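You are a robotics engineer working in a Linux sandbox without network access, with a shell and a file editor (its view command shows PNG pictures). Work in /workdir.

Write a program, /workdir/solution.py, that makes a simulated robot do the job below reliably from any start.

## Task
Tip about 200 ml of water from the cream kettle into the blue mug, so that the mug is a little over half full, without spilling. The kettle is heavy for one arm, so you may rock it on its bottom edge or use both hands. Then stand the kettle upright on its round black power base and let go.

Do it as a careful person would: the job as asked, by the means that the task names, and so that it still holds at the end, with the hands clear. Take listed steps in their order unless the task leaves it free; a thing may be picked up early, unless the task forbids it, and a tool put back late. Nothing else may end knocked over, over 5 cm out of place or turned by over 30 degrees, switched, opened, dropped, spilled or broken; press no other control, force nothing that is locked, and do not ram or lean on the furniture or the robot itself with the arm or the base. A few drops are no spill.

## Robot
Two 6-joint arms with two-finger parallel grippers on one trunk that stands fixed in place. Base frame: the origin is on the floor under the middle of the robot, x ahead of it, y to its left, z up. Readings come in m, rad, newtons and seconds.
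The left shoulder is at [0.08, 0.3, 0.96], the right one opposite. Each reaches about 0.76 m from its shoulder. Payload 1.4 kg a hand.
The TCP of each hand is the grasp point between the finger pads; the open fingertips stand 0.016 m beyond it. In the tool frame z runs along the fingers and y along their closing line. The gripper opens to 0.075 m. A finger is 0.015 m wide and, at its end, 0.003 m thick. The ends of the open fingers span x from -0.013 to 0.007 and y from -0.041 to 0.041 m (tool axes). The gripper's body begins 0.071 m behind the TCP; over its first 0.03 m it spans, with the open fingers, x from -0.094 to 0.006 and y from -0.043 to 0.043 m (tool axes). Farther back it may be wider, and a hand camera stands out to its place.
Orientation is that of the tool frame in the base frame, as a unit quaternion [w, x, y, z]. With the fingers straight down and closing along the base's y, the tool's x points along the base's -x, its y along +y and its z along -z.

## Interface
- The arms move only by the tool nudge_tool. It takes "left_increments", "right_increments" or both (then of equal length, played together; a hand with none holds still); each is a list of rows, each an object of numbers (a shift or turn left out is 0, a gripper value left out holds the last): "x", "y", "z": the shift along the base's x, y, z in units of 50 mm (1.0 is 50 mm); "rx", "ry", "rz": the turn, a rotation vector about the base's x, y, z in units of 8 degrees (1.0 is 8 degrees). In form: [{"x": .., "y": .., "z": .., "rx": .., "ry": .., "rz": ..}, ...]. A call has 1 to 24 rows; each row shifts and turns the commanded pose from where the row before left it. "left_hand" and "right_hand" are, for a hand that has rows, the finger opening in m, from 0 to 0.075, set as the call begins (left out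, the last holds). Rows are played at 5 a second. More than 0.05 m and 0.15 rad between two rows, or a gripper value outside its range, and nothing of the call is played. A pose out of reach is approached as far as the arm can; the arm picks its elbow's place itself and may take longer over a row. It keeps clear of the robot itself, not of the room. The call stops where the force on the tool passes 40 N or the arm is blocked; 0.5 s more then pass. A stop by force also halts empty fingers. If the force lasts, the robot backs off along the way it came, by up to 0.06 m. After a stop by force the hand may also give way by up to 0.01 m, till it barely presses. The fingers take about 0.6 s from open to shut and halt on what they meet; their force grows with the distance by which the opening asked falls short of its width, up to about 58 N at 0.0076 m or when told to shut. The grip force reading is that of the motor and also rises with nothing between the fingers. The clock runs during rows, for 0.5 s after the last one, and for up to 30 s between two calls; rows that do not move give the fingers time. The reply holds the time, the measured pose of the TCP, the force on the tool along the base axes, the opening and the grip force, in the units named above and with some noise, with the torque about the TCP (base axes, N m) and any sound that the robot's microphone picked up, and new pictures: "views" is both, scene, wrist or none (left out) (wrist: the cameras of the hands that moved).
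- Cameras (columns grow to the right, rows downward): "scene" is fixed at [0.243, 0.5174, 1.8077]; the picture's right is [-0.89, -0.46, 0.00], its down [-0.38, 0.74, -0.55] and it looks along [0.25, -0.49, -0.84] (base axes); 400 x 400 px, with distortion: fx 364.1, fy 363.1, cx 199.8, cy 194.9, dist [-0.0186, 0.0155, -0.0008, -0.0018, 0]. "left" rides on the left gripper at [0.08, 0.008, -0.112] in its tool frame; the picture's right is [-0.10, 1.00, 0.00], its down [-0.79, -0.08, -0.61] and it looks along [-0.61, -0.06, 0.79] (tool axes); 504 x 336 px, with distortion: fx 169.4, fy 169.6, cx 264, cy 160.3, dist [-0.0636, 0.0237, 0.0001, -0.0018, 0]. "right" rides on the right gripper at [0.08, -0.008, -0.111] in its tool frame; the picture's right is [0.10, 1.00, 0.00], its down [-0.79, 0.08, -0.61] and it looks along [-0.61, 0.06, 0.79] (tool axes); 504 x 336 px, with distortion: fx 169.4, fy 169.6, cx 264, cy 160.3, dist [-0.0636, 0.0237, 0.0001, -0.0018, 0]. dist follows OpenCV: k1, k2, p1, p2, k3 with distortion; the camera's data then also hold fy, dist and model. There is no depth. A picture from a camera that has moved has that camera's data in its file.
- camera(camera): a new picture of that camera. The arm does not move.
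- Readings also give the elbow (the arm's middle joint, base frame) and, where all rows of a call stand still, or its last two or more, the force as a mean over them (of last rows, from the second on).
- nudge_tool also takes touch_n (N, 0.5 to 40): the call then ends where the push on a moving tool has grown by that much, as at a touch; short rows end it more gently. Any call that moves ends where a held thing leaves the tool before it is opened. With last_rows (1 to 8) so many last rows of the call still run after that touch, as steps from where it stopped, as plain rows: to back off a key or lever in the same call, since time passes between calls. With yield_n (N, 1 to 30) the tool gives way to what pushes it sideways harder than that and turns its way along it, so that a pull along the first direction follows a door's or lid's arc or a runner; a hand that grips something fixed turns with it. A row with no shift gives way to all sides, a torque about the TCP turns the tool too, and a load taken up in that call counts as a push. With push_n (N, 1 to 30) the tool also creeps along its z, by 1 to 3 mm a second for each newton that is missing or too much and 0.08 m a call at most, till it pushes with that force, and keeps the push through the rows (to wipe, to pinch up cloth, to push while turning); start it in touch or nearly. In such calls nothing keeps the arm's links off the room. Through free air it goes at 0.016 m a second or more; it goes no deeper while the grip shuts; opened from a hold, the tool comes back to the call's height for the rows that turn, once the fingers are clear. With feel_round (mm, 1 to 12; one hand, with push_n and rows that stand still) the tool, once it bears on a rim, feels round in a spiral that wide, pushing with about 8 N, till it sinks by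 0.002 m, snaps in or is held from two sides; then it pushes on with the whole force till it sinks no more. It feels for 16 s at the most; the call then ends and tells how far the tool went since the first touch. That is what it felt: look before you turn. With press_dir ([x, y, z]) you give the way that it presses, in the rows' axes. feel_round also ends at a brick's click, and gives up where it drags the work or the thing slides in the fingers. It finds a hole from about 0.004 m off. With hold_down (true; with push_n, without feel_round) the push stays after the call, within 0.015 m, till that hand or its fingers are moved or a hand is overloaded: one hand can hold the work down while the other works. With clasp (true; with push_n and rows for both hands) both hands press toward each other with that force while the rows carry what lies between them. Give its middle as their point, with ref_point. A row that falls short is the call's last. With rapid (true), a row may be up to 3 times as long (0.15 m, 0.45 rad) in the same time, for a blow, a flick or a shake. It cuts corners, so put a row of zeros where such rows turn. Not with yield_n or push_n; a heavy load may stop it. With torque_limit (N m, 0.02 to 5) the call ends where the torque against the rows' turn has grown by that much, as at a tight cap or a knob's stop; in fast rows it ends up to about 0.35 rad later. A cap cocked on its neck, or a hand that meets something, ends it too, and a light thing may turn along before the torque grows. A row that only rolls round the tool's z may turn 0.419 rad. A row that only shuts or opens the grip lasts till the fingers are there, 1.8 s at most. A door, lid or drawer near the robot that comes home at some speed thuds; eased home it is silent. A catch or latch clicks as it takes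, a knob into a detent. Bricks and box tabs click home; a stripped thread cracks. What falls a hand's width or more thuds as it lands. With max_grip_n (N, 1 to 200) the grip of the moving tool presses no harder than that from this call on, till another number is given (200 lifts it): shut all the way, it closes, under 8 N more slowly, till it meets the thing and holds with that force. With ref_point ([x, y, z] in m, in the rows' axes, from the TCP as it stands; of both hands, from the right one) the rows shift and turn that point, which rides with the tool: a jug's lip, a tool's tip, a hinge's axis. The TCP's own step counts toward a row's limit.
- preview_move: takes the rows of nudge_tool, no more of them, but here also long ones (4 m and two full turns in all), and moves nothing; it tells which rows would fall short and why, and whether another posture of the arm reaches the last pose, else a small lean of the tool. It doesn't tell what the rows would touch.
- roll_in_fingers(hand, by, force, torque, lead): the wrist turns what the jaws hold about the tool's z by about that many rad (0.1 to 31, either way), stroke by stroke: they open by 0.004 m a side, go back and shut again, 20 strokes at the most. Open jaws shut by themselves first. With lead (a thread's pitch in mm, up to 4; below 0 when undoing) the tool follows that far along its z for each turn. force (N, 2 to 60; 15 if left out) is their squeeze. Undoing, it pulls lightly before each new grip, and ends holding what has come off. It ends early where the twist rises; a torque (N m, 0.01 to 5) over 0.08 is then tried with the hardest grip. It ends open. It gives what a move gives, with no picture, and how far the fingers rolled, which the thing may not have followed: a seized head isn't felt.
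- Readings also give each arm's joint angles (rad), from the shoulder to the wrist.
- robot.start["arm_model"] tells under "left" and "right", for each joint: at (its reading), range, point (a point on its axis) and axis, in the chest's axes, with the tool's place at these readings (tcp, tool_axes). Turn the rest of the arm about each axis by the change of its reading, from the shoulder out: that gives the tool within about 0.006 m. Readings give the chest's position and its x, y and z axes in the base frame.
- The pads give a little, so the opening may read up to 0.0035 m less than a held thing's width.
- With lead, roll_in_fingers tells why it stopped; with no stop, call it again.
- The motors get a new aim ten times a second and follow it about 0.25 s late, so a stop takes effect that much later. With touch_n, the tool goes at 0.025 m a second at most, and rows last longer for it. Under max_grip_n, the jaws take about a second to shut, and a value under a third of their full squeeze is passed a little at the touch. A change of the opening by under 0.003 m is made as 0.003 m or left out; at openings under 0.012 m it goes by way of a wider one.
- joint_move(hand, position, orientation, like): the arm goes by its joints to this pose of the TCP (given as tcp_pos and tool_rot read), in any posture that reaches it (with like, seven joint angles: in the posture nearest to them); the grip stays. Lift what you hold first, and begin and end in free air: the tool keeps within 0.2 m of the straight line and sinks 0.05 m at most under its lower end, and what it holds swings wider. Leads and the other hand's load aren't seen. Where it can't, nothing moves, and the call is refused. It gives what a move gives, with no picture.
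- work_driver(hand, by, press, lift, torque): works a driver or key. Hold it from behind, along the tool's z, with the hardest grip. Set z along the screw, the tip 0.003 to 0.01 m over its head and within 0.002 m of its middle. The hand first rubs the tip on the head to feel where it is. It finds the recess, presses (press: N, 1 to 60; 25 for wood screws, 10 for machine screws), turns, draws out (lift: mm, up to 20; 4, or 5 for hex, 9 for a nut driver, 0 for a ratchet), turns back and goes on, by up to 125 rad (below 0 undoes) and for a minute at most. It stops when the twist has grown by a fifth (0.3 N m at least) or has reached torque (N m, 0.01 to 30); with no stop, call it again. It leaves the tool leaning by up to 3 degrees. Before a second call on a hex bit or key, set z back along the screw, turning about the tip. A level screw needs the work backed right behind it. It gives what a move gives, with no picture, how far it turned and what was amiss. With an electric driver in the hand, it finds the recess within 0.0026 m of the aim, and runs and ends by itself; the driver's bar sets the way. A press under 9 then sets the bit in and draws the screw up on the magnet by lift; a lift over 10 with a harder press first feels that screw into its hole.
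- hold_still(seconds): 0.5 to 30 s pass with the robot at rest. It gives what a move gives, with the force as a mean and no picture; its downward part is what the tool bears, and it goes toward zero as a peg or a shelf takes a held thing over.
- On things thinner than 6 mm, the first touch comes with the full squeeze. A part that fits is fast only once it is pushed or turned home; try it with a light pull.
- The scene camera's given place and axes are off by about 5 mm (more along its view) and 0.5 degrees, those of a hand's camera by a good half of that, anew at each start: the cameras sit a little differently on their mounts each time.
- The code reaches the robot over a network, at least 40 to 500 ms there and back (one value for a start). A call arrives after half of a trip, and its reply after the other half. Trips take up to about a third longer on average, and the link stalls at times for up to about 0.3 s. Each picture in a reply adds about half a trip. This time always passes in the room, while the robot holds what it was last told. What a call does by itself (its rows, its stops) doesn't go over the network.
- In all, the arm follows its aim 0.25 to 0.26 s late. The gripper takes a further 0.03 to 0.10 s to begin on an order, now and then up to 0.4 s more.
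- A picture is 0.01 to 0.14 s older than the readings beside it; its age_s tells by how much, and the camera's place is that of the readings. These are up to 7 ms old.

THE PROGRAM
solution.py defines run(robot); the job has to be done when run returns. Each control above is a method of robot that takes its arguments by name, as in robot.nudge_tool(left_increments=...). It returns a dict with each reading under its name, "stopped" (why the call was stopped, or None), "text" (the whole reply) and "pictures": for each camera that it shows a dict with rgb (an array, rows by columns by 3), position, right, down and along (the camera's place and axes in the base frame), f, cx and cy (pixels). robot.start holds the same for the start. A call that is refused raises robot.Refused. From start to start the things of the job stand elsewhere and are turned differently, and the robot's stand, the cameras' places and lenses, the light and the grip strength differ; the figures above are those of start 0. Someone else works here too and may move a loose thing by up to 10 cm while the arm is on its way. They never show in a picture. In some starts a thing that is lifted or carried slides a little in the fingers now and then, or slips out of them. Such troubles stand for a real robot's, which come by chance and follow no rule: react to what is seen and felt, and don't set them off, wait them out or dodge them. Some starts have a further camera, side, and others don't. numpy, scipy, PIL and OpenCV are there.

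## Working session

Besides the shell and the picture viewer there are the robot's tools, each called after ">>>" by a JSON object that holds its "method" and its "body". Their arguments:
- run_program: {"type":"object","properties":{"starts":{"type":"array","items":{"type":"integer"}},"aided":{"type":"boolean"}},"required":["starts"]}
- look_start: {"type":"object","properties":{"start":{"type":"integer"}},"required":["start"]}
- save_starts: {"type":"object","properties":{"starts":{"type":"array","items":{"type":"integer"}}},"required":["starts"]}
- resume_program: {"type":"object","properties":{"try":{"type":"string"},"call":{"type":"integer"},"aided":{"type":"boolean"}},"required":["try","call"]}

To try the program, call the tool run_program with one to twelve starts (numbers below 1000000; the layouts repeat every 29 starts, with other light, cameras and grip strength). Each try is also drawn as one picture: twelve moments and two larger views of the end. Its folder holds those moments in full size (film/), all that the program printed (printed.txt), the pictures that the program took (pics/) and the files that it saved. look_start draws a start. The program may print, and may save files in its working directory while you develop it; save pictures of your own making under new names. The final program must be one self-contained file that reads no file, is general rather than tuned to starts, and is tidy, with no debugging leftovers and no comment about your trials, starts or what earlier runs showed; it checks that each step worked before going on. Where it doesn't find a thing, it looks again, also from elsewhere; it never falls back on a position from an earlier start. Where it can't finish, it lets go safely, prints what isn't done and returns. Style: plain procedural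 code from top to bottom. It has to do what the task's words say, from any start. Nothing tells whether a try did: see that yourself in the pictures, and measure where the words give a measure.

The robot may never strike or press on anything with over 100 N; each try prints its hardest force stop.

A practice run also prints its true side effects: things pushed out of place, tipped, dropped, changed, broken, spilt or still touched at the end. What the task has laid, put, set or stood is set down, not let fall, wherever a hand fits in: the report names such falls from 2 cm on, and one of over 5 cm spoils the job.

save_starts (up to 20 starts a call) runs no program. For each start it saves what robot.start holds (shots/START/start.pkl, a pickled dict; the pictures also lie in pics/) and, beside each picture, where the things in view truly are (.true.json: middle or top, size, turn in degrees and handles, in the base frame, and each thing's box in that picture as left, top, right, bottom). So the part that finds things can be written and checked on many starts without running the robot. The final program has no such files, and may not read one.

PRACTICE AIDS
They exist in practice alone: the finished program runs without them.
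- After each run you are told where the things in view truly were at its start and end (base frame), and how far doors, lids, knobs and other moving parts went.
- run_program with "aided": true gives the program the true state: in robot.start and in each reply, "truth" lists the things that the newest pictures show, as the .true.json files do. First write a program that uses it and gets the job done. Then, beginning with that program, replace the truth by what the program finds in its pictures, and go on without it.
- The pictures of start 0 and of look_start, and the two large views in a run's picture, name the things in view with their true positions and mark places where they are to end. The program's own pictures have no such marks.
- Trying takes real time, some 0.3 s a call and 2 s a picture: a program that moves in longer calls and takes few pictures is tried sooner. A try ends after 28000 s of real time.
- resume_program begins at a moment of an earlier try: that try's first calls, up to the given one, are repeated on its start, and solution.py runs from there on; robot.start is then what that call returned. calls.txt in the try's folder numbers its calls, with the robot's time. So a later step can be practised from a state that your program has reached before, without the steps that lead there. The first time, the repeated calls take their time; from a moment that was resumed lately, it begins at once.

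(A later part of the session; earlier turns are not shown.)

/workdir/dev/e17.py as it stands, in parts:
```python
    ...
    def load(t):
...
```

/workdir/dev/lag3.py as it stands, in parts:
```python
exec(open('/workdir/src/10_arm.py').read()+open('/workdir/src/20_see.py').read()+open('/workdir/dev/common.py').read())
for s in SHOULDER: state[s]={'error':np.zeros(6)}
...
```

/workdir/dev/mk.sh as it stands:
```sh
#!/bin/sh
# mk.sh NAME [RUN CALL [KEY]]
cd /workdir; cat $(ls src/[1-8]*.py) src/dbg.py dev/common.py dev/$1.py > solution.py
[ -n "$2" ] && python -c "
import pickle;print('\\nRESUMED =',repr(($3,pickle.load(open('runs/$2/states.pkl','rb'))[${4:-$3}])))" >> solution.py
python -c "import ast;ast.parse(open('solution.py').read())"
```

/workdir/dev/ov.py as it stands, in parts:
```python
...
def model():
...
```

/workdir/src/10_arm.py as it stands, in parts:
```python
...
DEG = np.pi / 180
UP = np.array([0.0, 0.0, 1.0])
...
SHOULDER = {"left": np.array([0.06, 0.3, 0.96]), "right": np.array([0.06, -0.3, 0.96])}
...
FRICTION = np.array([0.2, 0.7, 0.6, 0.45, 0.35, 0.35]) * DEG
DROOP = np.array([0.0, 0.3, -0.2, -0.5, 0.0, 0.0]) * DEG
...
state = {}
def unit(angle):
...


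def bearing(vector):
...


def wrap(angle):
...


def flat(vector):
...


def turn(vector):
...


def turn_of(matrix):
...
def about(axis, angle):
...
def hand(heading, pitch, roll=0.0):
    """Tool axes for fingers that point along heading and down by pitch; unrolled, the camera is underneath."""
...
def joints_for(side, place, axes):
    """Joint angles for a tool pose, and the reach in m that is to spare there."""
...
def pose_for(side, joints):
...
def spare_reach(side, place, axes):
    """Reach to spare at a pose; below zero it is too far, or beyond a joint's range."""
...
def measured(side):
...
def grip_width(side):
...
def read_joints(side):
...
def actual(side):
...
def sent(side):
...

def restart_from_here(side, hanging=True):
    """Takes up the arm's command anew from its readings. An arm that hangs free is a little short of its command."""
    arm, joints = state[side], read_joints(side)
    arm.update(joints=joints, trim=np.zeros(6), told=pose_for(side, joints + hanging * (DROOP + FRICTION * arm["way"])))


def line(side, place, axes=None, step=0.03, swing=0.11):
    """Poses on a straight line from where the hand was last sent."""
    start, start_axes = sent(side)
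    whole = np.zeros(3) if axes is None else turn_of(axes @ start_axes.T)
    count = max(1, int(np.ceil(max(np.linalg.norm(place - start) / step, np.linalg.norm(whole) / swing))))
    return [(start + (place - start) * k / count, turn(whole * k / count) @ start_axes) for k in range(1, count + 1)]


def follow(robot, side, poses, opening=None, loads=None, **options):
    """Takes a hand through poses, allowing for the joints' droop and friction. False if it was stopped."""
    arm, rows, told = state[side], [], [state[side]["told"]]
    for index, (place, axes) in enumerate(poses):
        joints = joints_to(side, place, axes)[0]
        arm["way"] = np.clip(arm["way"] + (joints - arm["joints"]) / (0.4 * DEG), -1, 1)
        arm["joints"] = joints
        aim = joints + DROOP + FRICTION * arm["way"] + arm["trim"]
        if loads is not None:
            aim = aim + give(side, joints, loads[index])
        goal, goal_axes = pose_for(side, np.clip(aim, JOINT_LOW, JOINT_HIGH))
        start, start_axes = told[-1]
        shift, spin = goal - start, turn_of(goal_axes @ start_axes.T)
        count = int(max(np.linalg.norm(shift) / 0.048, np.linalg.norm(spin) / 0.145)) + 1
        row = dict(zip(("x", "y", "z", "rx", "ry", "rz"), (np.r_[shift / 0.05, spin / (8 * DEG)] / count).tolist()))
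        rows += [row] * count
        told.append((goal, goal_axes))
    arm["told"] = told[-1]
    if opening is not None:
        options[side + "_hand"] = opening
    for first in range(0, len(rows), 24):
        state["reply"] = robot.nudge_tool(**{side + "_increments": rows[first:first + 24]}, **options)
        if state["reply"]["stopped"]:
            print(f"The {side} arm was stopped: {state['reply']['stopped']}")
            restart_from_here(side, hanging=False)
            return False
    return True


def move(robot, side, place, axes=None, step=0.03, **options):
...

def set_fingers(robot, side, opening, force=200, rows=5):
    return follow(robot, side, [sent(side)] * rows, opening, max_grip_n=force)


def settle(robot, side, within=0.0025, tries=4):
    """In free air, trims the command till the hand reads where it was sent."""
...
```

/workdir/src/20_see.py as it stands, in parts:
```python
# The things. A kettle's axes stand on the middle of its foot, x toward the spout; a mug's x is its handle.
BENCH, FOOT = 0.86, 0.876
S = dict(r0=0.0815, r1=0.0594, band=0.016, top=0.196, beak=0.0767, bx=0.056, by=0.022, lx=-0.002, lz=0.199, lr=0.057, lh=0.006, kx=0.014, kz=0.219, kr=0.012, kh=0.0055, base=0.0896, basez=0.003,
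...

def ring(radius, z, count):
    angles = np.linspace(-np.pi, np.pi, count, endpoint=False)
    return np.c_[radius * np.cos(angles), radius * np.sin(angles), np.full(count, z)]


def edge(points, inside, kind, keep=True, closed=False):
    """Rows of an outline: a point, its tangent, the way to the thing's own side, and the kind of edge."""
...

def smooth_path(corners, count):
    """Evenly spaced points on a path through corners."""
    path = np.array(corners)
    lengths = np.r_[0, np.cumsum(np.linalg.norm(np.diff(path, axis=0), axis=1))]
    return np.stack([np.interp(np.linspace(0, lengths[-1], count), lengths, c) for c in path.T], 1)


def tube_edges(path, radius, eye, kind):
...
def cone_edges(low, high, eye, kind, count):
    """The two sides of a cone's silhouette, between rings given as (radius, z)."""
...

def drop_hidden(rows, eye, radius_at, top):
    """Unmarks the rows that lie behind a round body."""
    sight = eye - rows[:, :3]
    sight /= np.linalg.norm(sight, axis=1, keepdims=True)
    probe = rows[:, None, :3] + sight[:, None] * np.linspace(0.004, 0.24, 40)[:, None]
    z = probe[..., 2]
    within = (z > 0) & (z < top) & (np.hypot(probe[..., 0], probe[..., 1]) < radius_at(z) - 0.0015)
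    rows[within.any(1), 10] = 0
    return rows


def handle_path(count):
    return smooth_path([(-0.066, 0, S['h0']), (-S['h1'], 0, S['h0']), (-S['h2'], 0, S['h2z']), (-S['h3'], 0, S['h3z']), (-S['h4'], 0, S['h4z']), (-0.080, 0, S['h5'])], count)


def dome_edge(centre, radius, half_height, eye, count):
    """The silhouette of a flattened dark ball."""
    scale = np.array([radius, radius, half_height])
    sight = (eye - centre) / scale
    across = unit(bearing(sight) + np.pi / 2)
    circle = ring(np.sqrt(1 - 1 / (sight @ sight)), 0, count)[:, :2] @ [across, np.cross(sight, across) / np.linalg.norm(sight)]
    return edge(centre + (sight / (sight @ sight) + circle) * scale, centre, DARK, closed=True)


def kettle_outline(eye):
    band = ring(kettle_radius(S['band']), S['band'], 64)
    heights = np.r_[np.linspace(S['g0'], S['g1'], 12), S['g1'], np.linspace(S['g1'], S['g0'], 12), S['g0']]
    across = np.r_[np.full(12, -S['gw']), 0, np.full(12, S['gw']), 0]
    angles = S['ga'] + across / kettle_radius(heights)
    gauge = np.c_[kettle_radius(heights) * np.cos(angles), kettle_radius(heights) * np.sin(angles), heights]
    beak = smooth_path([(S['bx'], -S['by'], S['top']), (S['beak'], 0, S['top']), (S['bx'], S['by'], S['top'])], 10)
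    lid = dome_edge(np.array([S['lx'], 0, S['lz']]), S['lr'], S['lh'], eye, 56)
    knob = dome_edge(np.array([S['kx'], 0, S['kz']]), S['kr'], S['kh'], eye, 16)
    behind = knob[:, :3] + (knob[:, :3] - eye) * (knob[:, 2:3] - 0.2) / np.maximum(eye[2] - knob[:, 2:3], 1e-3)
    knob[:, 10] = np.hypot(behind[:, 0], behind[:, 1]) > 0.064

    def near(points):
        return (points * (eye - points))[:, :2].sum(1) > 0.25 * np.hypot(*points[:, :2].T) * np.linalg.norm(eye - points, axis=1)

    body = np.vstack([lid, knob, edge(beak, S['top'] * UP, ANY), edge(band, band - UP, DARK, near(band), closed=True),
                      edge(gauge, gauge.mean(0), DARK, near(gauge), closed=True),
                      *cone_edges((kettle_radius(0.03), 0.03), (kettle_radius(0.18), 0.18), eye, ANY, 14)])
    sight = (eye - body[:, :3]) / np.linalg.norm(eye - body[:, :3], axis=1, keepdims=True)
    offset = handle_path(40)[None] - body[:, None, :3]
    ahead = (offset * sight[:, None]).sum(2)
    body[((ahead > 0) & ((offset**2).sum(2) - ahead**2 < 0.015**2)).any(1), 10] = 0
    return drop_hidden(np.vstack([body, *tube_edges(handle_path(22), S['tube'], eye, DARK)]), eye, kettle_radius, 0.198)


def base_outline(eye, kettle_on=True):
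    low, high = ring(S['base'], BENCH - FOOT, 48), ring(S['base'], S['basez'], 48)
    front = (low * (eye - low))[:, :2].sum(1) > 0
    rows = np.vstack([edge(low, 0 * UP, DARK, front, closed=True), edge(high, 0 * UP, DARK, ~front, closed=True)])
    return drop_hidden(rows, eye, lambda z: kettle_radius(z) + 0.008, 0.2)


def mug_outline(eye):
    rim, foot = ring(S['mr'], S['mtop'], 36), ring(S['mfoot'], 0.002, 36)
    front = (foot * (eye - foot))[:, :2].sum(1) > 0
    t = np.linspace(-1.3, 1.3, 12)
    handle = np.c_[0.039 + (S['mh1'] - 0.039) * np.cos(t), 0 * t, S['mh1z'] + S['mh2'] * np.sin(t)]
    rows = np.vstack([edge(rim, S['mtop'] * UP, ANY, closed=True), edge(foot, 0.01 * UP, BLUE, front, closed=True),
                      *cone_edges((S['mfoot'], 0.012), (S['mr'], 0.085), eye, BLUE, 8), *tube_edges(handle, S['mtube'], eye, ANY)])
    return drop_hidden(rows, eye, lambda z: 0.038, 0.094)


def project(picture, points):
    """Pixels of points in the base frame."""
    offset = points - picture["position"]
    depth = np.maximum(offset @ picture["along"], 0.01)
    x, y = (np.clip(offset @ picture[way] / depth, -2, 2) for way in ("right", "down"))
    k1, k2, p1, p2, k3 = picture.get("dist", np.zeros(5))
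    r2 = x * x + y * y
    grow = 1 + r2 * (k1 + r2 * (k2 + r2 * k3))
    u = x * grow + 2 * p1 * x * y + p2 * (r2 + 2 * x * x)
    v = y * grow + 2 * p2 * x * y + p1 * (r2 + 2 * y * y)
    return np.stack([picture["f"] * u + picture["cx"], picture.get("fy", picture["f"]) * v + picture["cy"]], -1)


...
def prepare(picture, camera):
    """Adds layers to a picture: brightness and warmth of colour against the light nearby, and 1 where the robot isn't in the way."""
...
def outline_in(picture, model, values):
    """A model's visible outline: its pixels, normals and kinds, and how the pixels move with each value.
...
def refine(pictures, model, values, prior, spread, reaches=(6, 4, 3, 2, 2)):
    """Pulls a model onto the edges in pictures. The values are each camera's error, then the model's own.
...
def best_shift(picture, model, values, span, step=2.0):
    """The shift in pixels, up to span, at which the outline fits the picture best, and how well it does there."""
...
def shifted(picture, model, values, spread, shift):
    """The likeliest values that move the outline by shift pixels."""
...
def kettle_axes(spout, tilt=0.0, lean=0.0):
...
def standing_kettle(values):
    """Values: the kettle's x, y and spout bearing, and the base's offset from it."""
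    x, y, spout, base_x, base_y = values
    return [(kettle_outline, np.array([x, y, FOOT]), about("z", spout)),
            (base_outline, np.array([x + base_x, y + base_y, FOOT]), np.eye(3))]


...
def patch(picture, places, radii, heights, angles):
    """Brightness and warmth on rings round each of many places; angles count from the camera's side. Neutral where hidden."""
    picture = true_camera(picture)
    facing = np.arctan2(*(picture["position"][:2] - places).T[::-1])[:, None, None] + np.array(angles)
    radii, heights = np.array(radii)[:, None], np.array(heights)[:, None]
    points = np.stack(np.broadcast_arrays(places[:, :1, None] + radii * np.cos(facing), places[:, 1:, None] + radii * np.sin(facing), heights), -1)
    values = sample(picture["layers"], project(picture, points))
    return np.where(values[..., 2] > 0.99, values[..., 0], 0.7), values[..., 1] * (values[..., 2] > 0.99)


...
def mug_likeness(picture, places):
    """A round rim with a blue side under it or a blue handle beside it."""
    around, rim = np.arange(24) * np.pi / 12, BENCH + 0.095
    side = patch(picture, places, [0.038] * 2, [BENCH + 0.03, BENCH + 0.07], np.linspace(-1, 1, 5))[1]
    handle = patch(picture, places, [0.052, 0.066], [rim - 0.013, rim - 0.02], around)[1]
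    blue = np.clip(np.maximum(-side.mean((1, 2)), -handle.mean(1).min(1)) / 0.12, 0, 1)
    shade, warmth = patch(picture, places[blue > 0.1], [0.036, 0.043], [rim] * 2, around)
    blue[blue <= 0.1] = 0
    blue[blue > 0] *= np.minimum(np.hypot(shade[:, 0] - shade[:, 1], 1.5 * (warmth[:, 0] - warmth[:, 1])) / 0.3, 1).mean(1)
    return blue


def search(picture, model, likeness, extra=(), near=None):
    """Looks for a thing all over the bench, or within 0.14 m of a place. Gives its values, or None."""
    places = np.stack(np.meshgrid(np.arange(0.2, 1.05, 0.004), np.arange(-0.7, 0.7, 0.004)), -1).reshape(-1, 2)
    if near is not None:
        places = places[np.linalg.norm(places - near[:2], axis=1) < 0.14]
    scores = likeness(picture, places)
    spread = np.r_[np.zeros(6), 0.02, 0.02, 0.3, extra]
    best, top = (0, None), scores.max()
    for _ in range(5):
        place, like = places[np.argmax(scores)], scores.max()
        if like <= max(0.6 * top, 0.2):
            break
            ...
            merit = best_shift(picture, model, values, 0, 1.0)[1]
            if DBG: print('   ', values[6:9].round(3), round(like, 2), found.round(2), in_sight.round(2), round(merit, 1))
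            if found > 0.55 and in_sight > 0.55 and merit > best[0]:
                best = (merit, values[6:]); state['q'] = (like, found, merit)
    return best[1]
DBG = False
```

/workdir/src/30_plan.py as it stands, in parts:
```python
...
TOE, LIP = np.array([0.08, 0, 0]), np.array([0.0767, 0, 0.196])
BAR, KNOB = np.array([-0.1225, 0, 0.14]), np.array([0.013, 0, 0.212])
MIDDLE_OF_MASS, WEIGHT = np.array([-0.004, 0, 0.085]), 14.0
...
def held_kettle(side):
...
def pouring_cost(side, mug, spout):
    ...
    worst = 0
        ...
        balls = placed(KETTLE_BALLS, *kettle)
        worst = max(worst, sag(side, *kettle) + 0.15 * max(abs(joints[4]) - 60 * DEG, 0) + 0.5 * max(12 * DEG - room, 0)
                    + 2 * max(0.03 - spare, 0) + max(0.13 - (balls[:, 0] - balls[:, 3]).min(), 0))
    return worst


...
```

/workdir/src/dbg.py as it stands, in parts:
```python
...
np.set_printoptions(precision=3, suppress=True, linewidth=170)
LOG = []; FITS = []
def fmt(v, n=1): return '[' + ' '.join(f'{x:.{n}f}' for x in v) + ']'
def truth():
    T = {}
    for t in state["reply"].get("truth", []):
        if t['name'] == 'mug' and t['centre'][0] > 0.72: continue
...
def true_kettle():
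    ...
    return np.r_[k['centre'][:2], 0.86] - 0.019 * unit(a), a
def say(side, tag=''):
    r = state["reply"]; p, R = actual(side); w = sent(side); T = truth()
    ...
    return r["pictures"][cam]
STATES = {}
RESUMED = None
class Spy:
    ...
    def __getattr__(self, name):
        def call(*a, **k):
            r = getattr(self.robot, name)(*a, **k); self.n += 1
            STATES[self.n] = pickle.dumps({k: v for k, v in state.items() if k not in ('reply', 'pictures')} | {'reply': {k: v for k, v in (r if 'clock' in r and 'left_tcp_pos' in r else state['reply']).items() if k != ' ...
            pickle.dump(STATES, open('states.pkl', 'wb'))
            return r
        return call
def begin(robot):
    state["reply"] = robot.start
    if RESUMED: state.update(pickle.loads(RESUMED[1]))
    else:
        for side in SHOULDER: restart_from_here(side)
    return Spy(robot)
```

View /workdir/view/a.png

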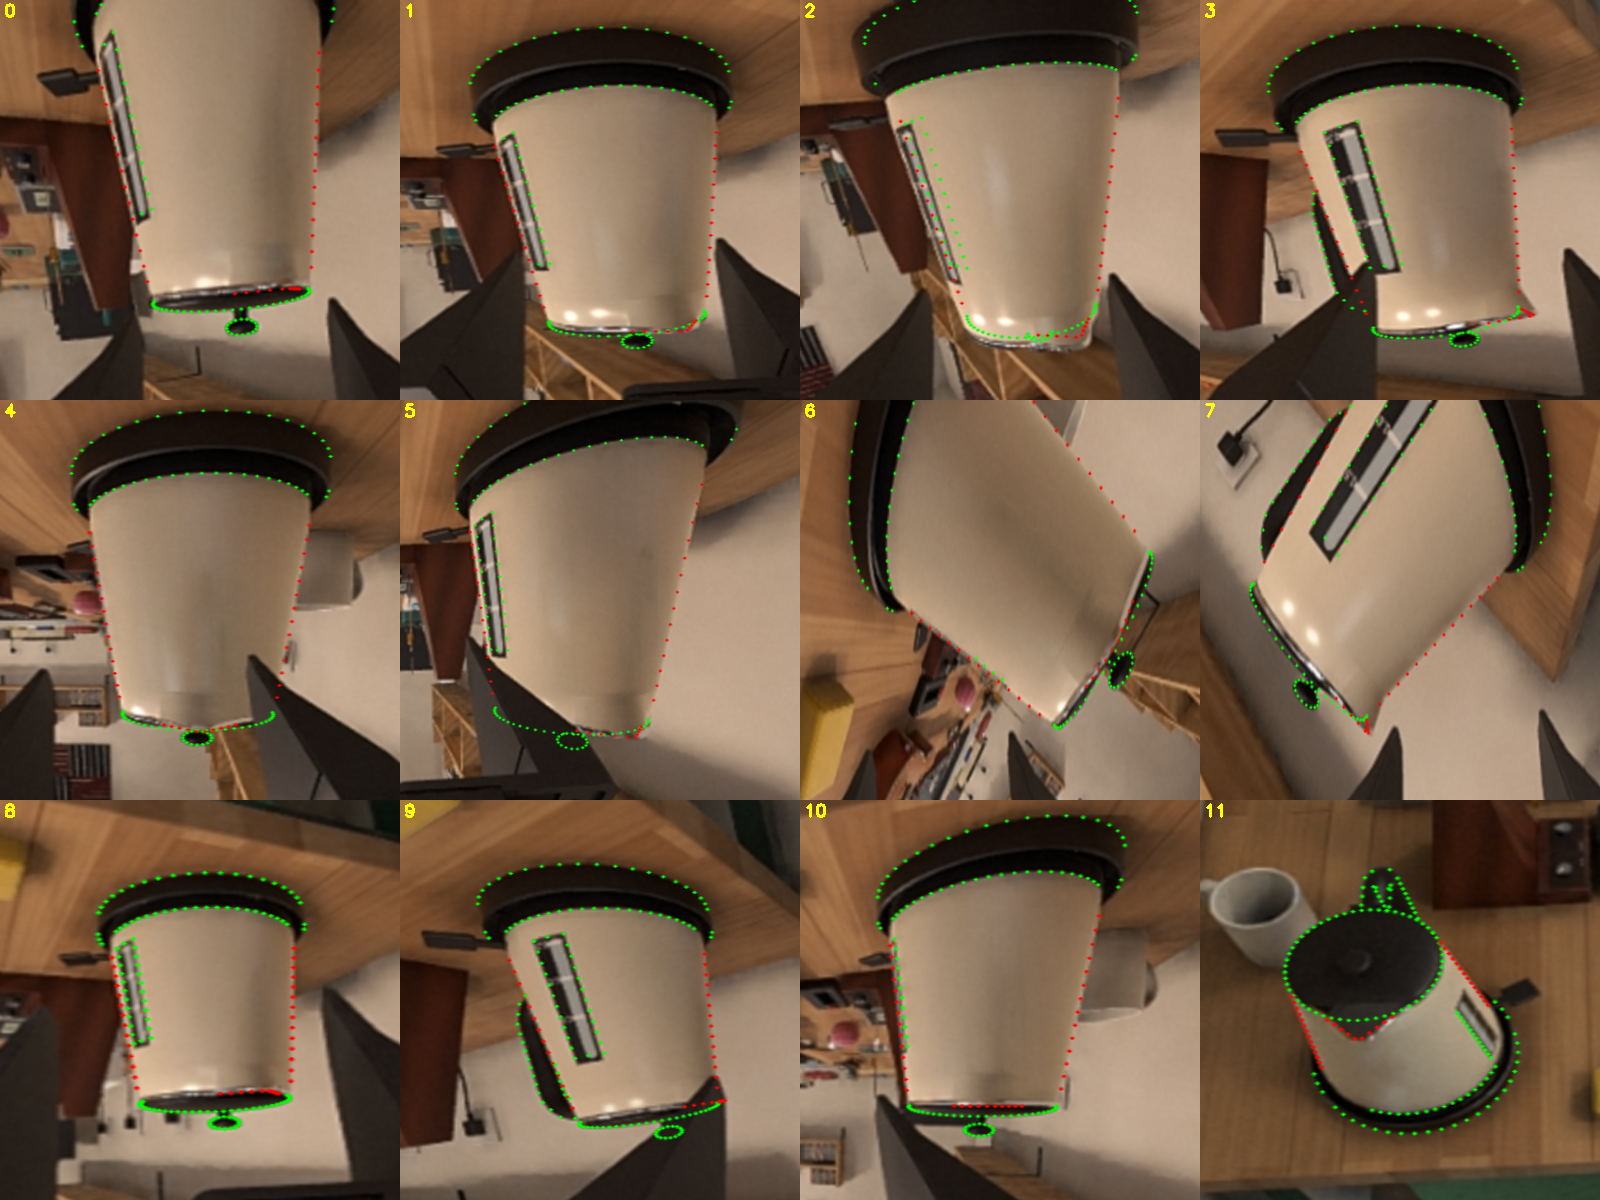

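```bash
cd /workdir && python - <<'E'
s=open('src/20_see.py').read()
a=s.index("BENCH, FOOT"); b=s.index("def ring(")
s=s[:a]+'''BENCH, FOOT, MUG_HEIGHT = 0.86, 0.876, 0.095
HANDLE = [(-0.066, 0, 0.1783), (-0.1052, 0, 0.1783), (-0.1219, 0, 0.1598), (-0.1268, 0, 0.0692), (-0.1165, 0, 0.0467), (-0.08, 0, 0.0355)]
BEAK = [(0.0564, -0.0236, 0.196), (0.0795, 0, 0.196), (0.0564, 0.0236, 0.196)]

# Kinds of edges, and how far off each camera may be: a hand's in its joints, a fixed one's as a turn and a shift.
DARK, BLUE, ANY = 0, 1, 2
HAND_DOUBT, FIXED_DOUBT = np.array([1, 1.8, 1.8, 3, 2, 2]) * DEG, np.repeat([0.5 * DEG, 0.006], 3)


def kettle_radius(z):
    return 0.0815 - 0.1122 * z


'''+s[b:]
a=s.index("def handle_path"); b=s.index("def dome_edge")
s=s[:a]+s[b:]
a=s.index("def kettle_outline"); b=s.index("def project(")
s=s[:a]+'''def kettle_outline(eye):
    """The lid, its knob, the beak, the dark foot, the water gauge, the sides and the handle, as seen from eye."""
    band = ring(kettle_radius(0.016), 0.016, 64)
    heights = np.r_[np.linspace(0.034, 0.1374, 12), 0.1374, np.linspace(0.1374, 0.034, 12), 0.034]
    angles = 77.8 * DEG + np.r_[np.full(12, -0.0125), 0, np.full(12, 0.0125), 0] / kettle_radius(heights)
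    gauge = np.c_[kettle_radius(heights) * np.cos(angles), kettle_radius(heights) * np.sin(angles), heights]
    lid = dome_edge(np.array([0, 0, 0.1973]), 0.0592, 0.0095, eye, 56)
    knob = dome_edge(np.array([0.013, 0, 0.2202]), 0.0113, 0.0061, eye, 16)
    behind = knob[:, :3] + (knob[:, :3] - eye) * (knob[:, 2:3] - 0.2) / np.maximum(eye[2] - knob[:, 2:3], 1e-3)
    knob[:, 10] = flat(behind.T) > 0.064
    body = np.vstack([lid, knob, edge(path_through(BEAK, 10), 0.196 * UP, ANY),
                      edge(band, band - UP, DARK, facing(band, eye) > 0.25, closed=True),
                      edge(gauge, gauge.mean(0), DARK, facing(gauge, eye) > 0.25, closed=True),
                      *cone_edges((kettle_radius(0.03), 0.03), (kettle_radius(0.18), 0.18), eye, ANY, 14)])
    sight = (eye - body[:, :3]) / np.linalg.norm(eye - body[:, :3], axis=1, keepdims=True)
    offset = path_through(HANDLE, 40)[None] - body[:, None, :3]
    ahead = (offset * sight[:, None]).sum(2)
    body[((ahead > 0) & ((offset**2).sum(2) - ahead**2 < 0.015**2)).any(1), 10] = 0
    return drop_hidden(np.vstack([body, *tube_edges(path_through(HANDLE, 22), 0.0108, eye, DARK)]), eye, kettle_radius, 0.198)


def base_outline(eye):
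    low, high = ring(0.0894, BENCH - FOOT, 48), ring(0.0894, 0.004, 48)
    front = facing(low, eye) > 0
    return np.vstack([edge(low, 0 * UP, DARK, front, closed=True), edge(high, 0 * UP, DARK, ~front, closed=True)])


def covered_base_outline(eye):
    return drop_hidden(base_outline(eye), eye, lambda z: kettle_radius(z) + 0.008, 0.2)


def mug_outline(eye):
    rim, foot = ring(0.0393, MUG_HEIGHT, 36), ring(0.037, 0.002, 36)
    bow = np.linspace(-1.3, 1.3, 12)
    handle = np.c_[0.039 + 0.0318 * np.cos(bow), 0 * bow, 0.053 + 0.0318 * np.sin(bow)]
    rows = np.vstack([edge(rim, MUG_HEIGHT * UP, ANY, closed=True), edge(foot, 0.01 * UP, BLUE, facing(foot, eye) > 0, closed=True),
                      *cone_edges((0.037, 0.012), (0.0393, 0.085), eye, BLUE, 8), *tube_edges(handle, 0.006, eye, ANY)])
    return drop_hidden(rows, eye, lambda z: 0.038, 0.094)


'''+s[b:]
s=s.replace("def smooth_path","def path_through")
s=s.replace('''def drop_hidden(''','''def facing(points, eye):
    """How squarely the wall of a round body faces eye at these points."""
    return (points * (eye - points))[:, :2].sum(1) / flat(points.T) / np.linalg.norm(eye - points, axis=1)


def drop_hidden(''')
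s=s.replace("(base_outline, np.array([x + base_x","(covered_base_outline, np.array([x + base_x")
s=s.replace("    facing = np.arctan2(","    toward = np.arctan2(").replace("np.cos(facing)","np.cos(toward)").replace("np.sin(facing)","np.sin(toward)")
s=s.replace("            if DBG: print('   ', values[6:9].round(3), round(like, 2), found.round(2), in_sight.round(2), round(merit, 1))\n","").replace("; state['q'] = (like, found, merit)","").replace("DBG = False\n","")
s=s.replace("BENCH + 0.095","BENCH + MUG_HEIGHT")
s+='''

def look(robot, camera):
    return prepare(robot.camera(camera=camera)["pictures"][camera], camera)


def fit(pictures, model, guess, spread, doubts, span=16, tries=4):
    """Fits a model in pictures, starting from several guesses, and learns their cameras' errors.

    Doubts scale how far off each camera may be. Gives the model's values, or None if the last picture doesn't show it."""
    cameras, random, best = [picture["camera"] for picture in pictures], np.random.default_rng(0), None
    prior = np.concatenate([state[camera]["error"] for camera in cameras] + [guess])
    spread = np.concatenate([doubt * (HAND_DOUBT if camera in SHOULDER else FIXED_DOUBT) for camera, doubt in zip(cameras, doubts)] + [spread])
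    own = np.arange(6 * len(pictures), len(prior))
    for trial in range(tries):
        values = prior + (trial > 0) * 0.6 * spread * random.standard_normal(len(prior))
        for index, picture in enumerate(pictures):
            columns = np.r_[6 * index + np.arange(6), own]
            free = spread[columns] * ((columns < own[0]) | (index == 0))
            if free.any():
                values[columns] = shifted(picture, model, values[columns], free, best_shift(picture, model, values[columns], span)[0])
        values, found, in_sight = refine(pictures, model, values, prior, spread)
        merit = found @ in_sight - 0.002 * (((values - prior) / np.maximum(spread, 1e-6)) ** 2).sum()
        if best is None or merit > best[0]:
            best = merit, values, found, in_sight
    _, values, found, in_sight = best
    DEBUG_FIT(pictures, model, values, prior, spread, found, in_sight)
    if found[-1] < 0.45 or in_sight[-1] < 0.25:
        return None
    for index, camera in enumerate(cameras):
        if found[index] > 0.45:
            state[camera]["error"] = values[6 * index:6 * index + 6]
    return values[own]
'''
open('src/20_see.py','w').write(s)
s=open('src/30_plan.py').read()
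s=s.replace("np.array([0.013, 0, 0.212])","np.array([0.013, 0, 0.215])").replace("- 60 * DEG, 0)","- 66 * DEG, 0)")
open('src/30_plan.py','w').write(s)
E
cat > src/40_take.py <<'E'


def park(robot, side, swing=35 * DEG):
    """Folds an arm up and out of the way."""
    swing *= np.sign(SHOULDER[side][1])
    place = sent(side)[0]
    if place[2] < BENCH + 0.11:
        move(robot, side, np.r_[place[:2], BENCH + 0.12])
    return travel(robot, side, SHOULDER[side] + 0.27 * unit(swing) + 0.16 * UP, hand(swing, 50 * DEG))


def find(robot, model, likeness, extra=(), near=None):
    """Searches the fixed cameras' pictures for a thing. Gives its values and the picture that showed it."""
    for camera in state["fixed"]:
        picture = look(robot, camera)
        values = search(picture, model, likeness, extra, near)
        if values is not None:
            return values, picture
    return None, None


def find_anywhere(robot, model, likeness, extra=(), free=tuple(SHOULDER)):
    """As find; if need be, it moves the free arms out of the way and looks with their cameras too."""
    values = find(robot, model, likeness, extra)[0]
    for swing in (70 * DEG, -15 * DEG, 15 * DEG):
        for side in free:
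            if values is None and park(robot, side, swing):
                values = find(robot, model, likeness, extra)[0]
            if values is None:
                values = search(look(robot, side), model, likeness, extra)
    return values


def kettle_pose():
    x, y, spout = state["kettle"][:3]
    return np.array([x, y, FOOT]), kettle_axes(spout)


def sight_kettle(robot, side):
    """Finds the standing kettle anew, and where this hand truly is beside it."""
    values, picture = find(robot, standing_kettle, kettle_likeness, (0.003, 0.003), state["kettle"])
    pictures = [] if values is None else [picture]
    first = not state[side]["error"].any()
    values = fit(pictures + [look(robot, side)], standing_kettle, state["kettle"] if values is None else values,
                 [0.008, 0.008, 0.15, 0.003, 0.003], [1.0] * len(pictures) + [1.0 if first else 0.4], 44 if first else 16, 8 if first else 4)
    if values is not None:
        state["kettle"] = values
    return values is not None


def face_kettle(robot, side):
    """Looks at the kettle from well back, and from elsewhere if that fails."""
    for aside in (0, 20, -20):
        centre = kettle_pose()[0]
        heading = bearing(centre - SHOULDER[side]) + aside * DEG
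        travel(robot, side, centre - 0.3 * unit(heading) + 0.24 * UP, hand(heading, 45 * DEG), opening=0.06)
        restart_from_here(side)
        if sight_kettle(robot, side):
            return True
        park(robot, side)
        values = find_anywhere(robot, standing_kettle, kettle_likeness, (0.003, 0.003))
        if values is None:
            break
        state["kettle"] = values
    return False


def knob_grasp(side, knob, aside):
    """A level hand on the knob, heading so far aside of the arm's line. At full stretch the fingertips have to do."""
    heading = bearing(knob - SHOULDER[side]) + aside
    for short, pitch in [(0.002, pitch) for pitch in range(5, -8, -2)] + [(short, -7) for short in (0.004, 0.006, 0.008, 0.01)]:
        axes = hand(heading, pitch * DEG)
        if spare_reach(side, knob - short * axes[:, 2], axes) > 0.004:
            break
    return knob - short * axes[:, 2], axes


def knob_stroke(side, angle):
    """The grasp on the knob and the turn, up to angle, that the arm's reach allows in one go."""
    centre, axes = kettle_pose()
    for half in np.sign(angle) * np.linspace(min(abs(angle) / 2, 32 * DEG), min(abs(angle) / 2, 8 * DEG), 13):
        place, tool = knob_grasp(side, centre + axes @ KNOB, -half)
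        spin = about("z", 2 * half)
        if min(spare_reach(side, place, tool), spare_reach(side, centre + spin @ (place - centre), spin @ tool)) > 0.001:
            break
    return place, tool, 2 * half


def wanted_turn(side):
    """The turn that brings the handle round to where this hand can take it."""
    return wrap(bearing(kettle_pose()[0] - SHOULDER[side]) + 58 * DEG - state["kettle"][2])


def let_go(robot, side, opening):
    """Opens the fingers once the arm has stopped pushing."""
    restart_from_here(side, told=state[side]["told"])
    follow(robot, side, [sent(side)] * 3)
    set_fingers(robot, side, opening)


def turn_once(robot, side):
    """Takes the lid's knob and turns the kettle on its base by one stroke."""
    place, axes, angle = knob_stroke(side, wanted_turn(side))
    heading = bearing(axes[:, 2])
    travel(robot, side, place - 0.15 * unit(heading) + 0.035 * UP, hand(heading, 27 * DEG))
    before = kettle_pose()[0]
    if not sight_kettle(robot, side) or flat(kettle_pose()[0] - before) > 0.02:
        return
    place, axes, angle = knob_stroke(side, wanted_turn(side))
    if follow(robot, side, line(side, place - 0.05 * axes[:, 2] + 0.025 * UP, axes)) and move(robot, side, place + 0.008 * UP, step=0.012):
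        settle(robot, side)
        move(robot, side, place, step=0.004)
        set_fingers(robot, side, 0.0, 35, 7)
        DEBUG_SAY(robot, side, "knob")
        if 0.008 < grip_width(side) < 0.028:
            centre, count = kettle_pose()[0], int(abs(angle) / (3 * DEG)) + 1
            spins = [about("z", angle * min(k / count, 1)) for k in range(1, count + 3)]
            follow(robot, side, [(centre + spin @ (place - centre), spin @ axes) for spin in spins],
                   loads=[np.r_[0, 0, 0, 0, 0, 0.3 * np.sign(angle)]] * len(spins))
            DEBUG_SAY(robot, side, "turned")
        let_go(robot, side, 0.06)
    place, axes = sent(side)
    move(robot, side, place + 0.025 * UP - 0.03 * axes[:, 2], step=0.012)
    move(robot, side, place + 0.035 * UP - 0.12 * axes[:, 2])


def turn_kettle(robot, side):
    for _ in range(8):
        if not face_kettle(robot, side):
            return False
        DEBUG_SAY(robot, side, f"face {wanted_turn(side) / DEG:.0f}")
        if abs(wanted_turn(side)) < 8 * DEG:
            return True
        turn_once(robot, side)
    return abs(wanted_turn(side)) < 25 * DEG


def handle_grasp():
    origin, axes = kettle_pose()
    return origin + axes @ BAR, axes @ hand(-85 * DEG, -5 * DEG)


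def see_grasp(robot, side):
    """Measures in the hand's own picture how the kettle sits in the fingers."""
    origin, axes = held_kettle(side)
    pivot = origin + axes @ BAR

    def kettle_in_hand(values):
        turned = axes @ turn(values[3:])
        return [(kettle_outline, pivot + values[:3] - turned @ BAR, turned)]

    values = fit([look(robot, side)], kettle_in_hand, np.zeros(6), np.repeat([0.005, 4 * DEG], 3), [0.0])
    if values is not None:
        note_grasp(side, *kettle_in_hand(values)[0][1:])
    return values is not None


def note_grasp(side, origin, axes):
    place, tool = actual(side)
    state["grasp"] = axes.T @ (place - origin), axes.T @ tool


def take_handle(robot, side):
    """Takes the handle from the side, one finger between it and the kettle."""
    place, axes = handle_grasp()
    heading = bearing(axes[:, 2])
    travel(robot, side, place - 0.14 * unit(heading) + 0.08 * UP, hand(heading + 10 * DEG, 30 * DEG), opening=0.05)
    before = place
    if not sight_kettle(robot, side) or flat(handle_grasp()[0] - before) > 0.025:
        return False
    place, axes = handle_grasp()
    if not (move(robot, side, place - 0.06 * axes[:, 2] + 0.05 * UP, axes) and move(robot, side, place - 0.055 * axes[:, 2], step=0.015)):
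        return False
    settle(robot, side)
    values = fit([look(robot, side)], standing_kettle, state["kettle"], [0.003, 0.003, 0.03, 0, 0], [0.3])
    if values is None:
        return False
    state["kettle"] = values
    place, axes = handle_grasp()
    if move(robot, side, place - 0.04 * axes[:, 2], axes) and move(robot, side, place, step=0.01):
        settle(robot, side)
        set_fingers(robot, side, 0.0, rows=6)
        DEBUG_SAY(robot, side, "handle")
        note_grasp(side, *kettle_pose())
        if 0.017 < grip_width(side) < 0.027 and see_grasp(robot, side):
            return True
        let_go(robot, side, 0.05)
    return False
E
python - <<'E'
s=open('/workdir/src/10_arm.py').read()
a=s.index('def restart_from_here'); b=s.index('def line(')
s=s[:a]+'''def restart_from_here(side, told=None):
    """Takes the arm to be meant where it is. Unless its command is known, it hangs free and a little short of it."""
    arm, joints = state[side], read_joints(side)
    arm.update(joints=joints, trim=np.zeros(6), told=told or pose_for(side, joints + DROOP + FRICTION * arm["way"]))


'''+s[b:]
s=s.replace("restart_from_here(side, hanging=False)","restart_from_here(side, told=measured(side))")
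s=s.replace('''def set_fingers(''','''def travel(robot, side, place, axes, **options):
    """A move through free air in which the joints turn evenly."""
    start, goal = state[side]["joints"] + state[side]["error"], joints_for(side, place, axes)[0]
    count = int(np.abs(goal - start).max() / (5 * DEG)) + 1
    path = [pose_for(side, start + (goal - start) * k / count) for k in range(1, count + 1)]
    return follow(robot, side, path + path[-1:], **options)


def set_fingers(''')
open('/workdir/src/10_arm.py','w').write(s)
s=open('/workdir/src/dbg.py').read()
a=s.index('def say('); b=s.index('STATES = {}')
s=s[:a]+'''def DEBUG_FIT(pictures, model, values, prior, spread, found, in_sight):
    n = 6 * len(pictures); d = values - prior
    s = f"  fit{len(FITS)} {model.__name__[:9]} " + ' '.join(f"{p['camera'][:2]}{fmt(values[6*k:6*k+6] / DEG) if p['camera'] in SHOULDER else ''}q{found[k]:.2f}/{in_sight[k]:.2f}" for k, p in enumerate(pictures))
    s += f" d{fmt(d[n:] * 1000, 0)}"
    if model is standing_kettle and 'kettle' in truth(): c, a = true_kettle(); s += f" err{fmt((values[n:n+2] - c[:2]) * 1000, 0)}{wrap(values[n+2] - a - np.pi) / DEG:.0f}"
    if VERBOSE: print(s)
    else: open('fits.txt', 'a').write(s + '\\n')
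    FITS.append(1); ims = []
    for k, p in enumerate(pictures):
        px, _, kinds, _ = outline_in(p, model, np.r_[values[6*k:6*k+6], values[n:]]); z = 2 if p['f'] < 250 else 3
        im = p['rgb'][..., ::-1].copy(); im[p['layers'][..., 2] < 0.5, 2] = 110; im = cv2.resize(im, None, fx=z, fy=z, interpolation=cv2.INTER_CUBIC); u = (px + 0.5) * z - 0.5
        for x, kk in zip(u, kinds): cv2.circle(im, tuple(np.round(x * 16).astype(int).tolist()), 16, [(0, 255, 0), (0, 255, 255), (0, 0, 255)][int(kk)], -1, cv2.LINE_AA, 4)
        lo = np.clip(u.min(0) - 50, 0, [im.shape[1] - 50, im.shape[0] - 50]).astype(int); hi = np.maximum(u.max(0) + 50, lo + 50).astype(int)
        cv2.imwrite(f"fit{len(FITS)-1:02d}_{p['camera']}.jpg", im[lo[1]:hi[1], lo[0]:hi[0]])
VERBOSE = False
def DEBUG_SAY(robot, side, tag=''):
    r = state["reply"]; p, R = actual(side); w = sent(side); T = truth()
    s = f"{tag} #{robot.n} t{r['clock']:.0f} e{fmt((p-w[0])*1000,0)} r{fmt(turn_of(R@w[1].T)/DEG,0)} w{grip_width(side)*1000:.1f} lag{np.linalg.norm(state[side]['told'][0] - measured(side)[0]) * 1000:.0f}"
    k = T.get('kettle')
    if k: s += f" K{fmt(true_kettle()[0][:2],3)} y{k['yaw']:.0f} t{k['tilt']}"
    k = T.get('kettle base')
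    if k: s += f" B{fmt(k['centre'][:2],3)} y{k['yaw']:.0f}"
    for n in ('kettle lid', 'kettle switch'):
        if n in T and abs(T[n]['now']) > 0.5: s += f" {n[7:]}{T[n]['now']}"
    print(s)
'''+s[b:]
s=s.replace("""r = getattr(self.robot, name)(*a, **k); self.n += 1
""","""r = getattr(self.robot, name)(*a, **k); self.n += 1
            if 'truth' in r: TRUTH[:] = r['truth']
""").replace('state["reply"].get("truth", [])','TRUTH').replace("LOG = []; FITS = []","LOG = []; FITS = []; TRUTH = []")
a=s.index('def begin(')
s=s[:a]+'''def begin(robot):
    state["reply"] = robot.start; TRUTH[:] = robot.start.get('truth', [])
    if RESUMED: state.update(pickle.loads(RESUMED[1]))
    else:
        state["fixed"] = ["scene"] + (["side"] if "side" in robot.start["pictures"] else [])
        for camera in ("left", "right", "scene", "side"):
            state[camera] = {"error": np.zeros(6), "way": np.zeros(6)}
        for side in SHOULDER:
            restart_from_here(side, told=measured(side))
    return Spy(robot)
'''
open('/workdir/src/dbg.py','w').write(s)
E
sed -i 's# dev/common.py dev# dev#' dev/mk.sh
cat > dev/e24.py <<'E'
VERBOSE = True
def run(robot):
    robot = begin(robot)
    for side in SHOULDER: park(robot, side)
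    state["kettle"] = find_anywhere(robot, standing_kettle, kettle_likeness, (0.003, 0.003))
    state["mug"] = find_anywhere(robot, standing_mug, mug_likeness)
    side = state['arm'] = min(SHOULDER, key=lambda side: flat(kettle_pose()[0] - SHOULDER[side]))
    print(side, state['kettle'], state['mug'])
    if turn_kettle(robot, side):
        print(take_handle(robot, side), state.get('grasp', [0])[0]); DEBUG_SAY(robot, side, 'end')
E
sh dev/mk.sh e24; python -c "
import pickle;d=pickle.load(open('/workdir/shots/1/start.pkl','rb'));print(d['pictures'].keys())
for s in range(40): print(s,list(pickle.load(open(f'/workdir/shots/{s}/start.pkl','rb'))['pictures'])[1:-2] ,end=' ')"
```

```text
dict_keys(['scene', 'right', 'left', 'side'])
0 [] 1 ['right'] 2 ['right'] 3 [] 4 ['right'] 5 ['right'] 6 [] 7 ['right'] 8 ['right'] 9 ['right'] 10 ['right'] 11 [] 12 ['right'] 13 ['right'] 14 ['right'] 15 ['right'] 16 ['right'] 17 ['right'] 18 ['right'] 19 ['right'] 20 ['right'] 21 ['right'] 22 ['right'] 23 ['right'] 24 ['right'] 25 ['right'] 26 ['right'] 27 ['right'] 28 ['right'] 29 ['right'] 30 ['right'] 31 ['right'] 32 ['right'] 33 ['right'] 34 ['right'] 35 [] 36 ['right'] 37 ['right'] 38 [] 39 ['right'] 
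```

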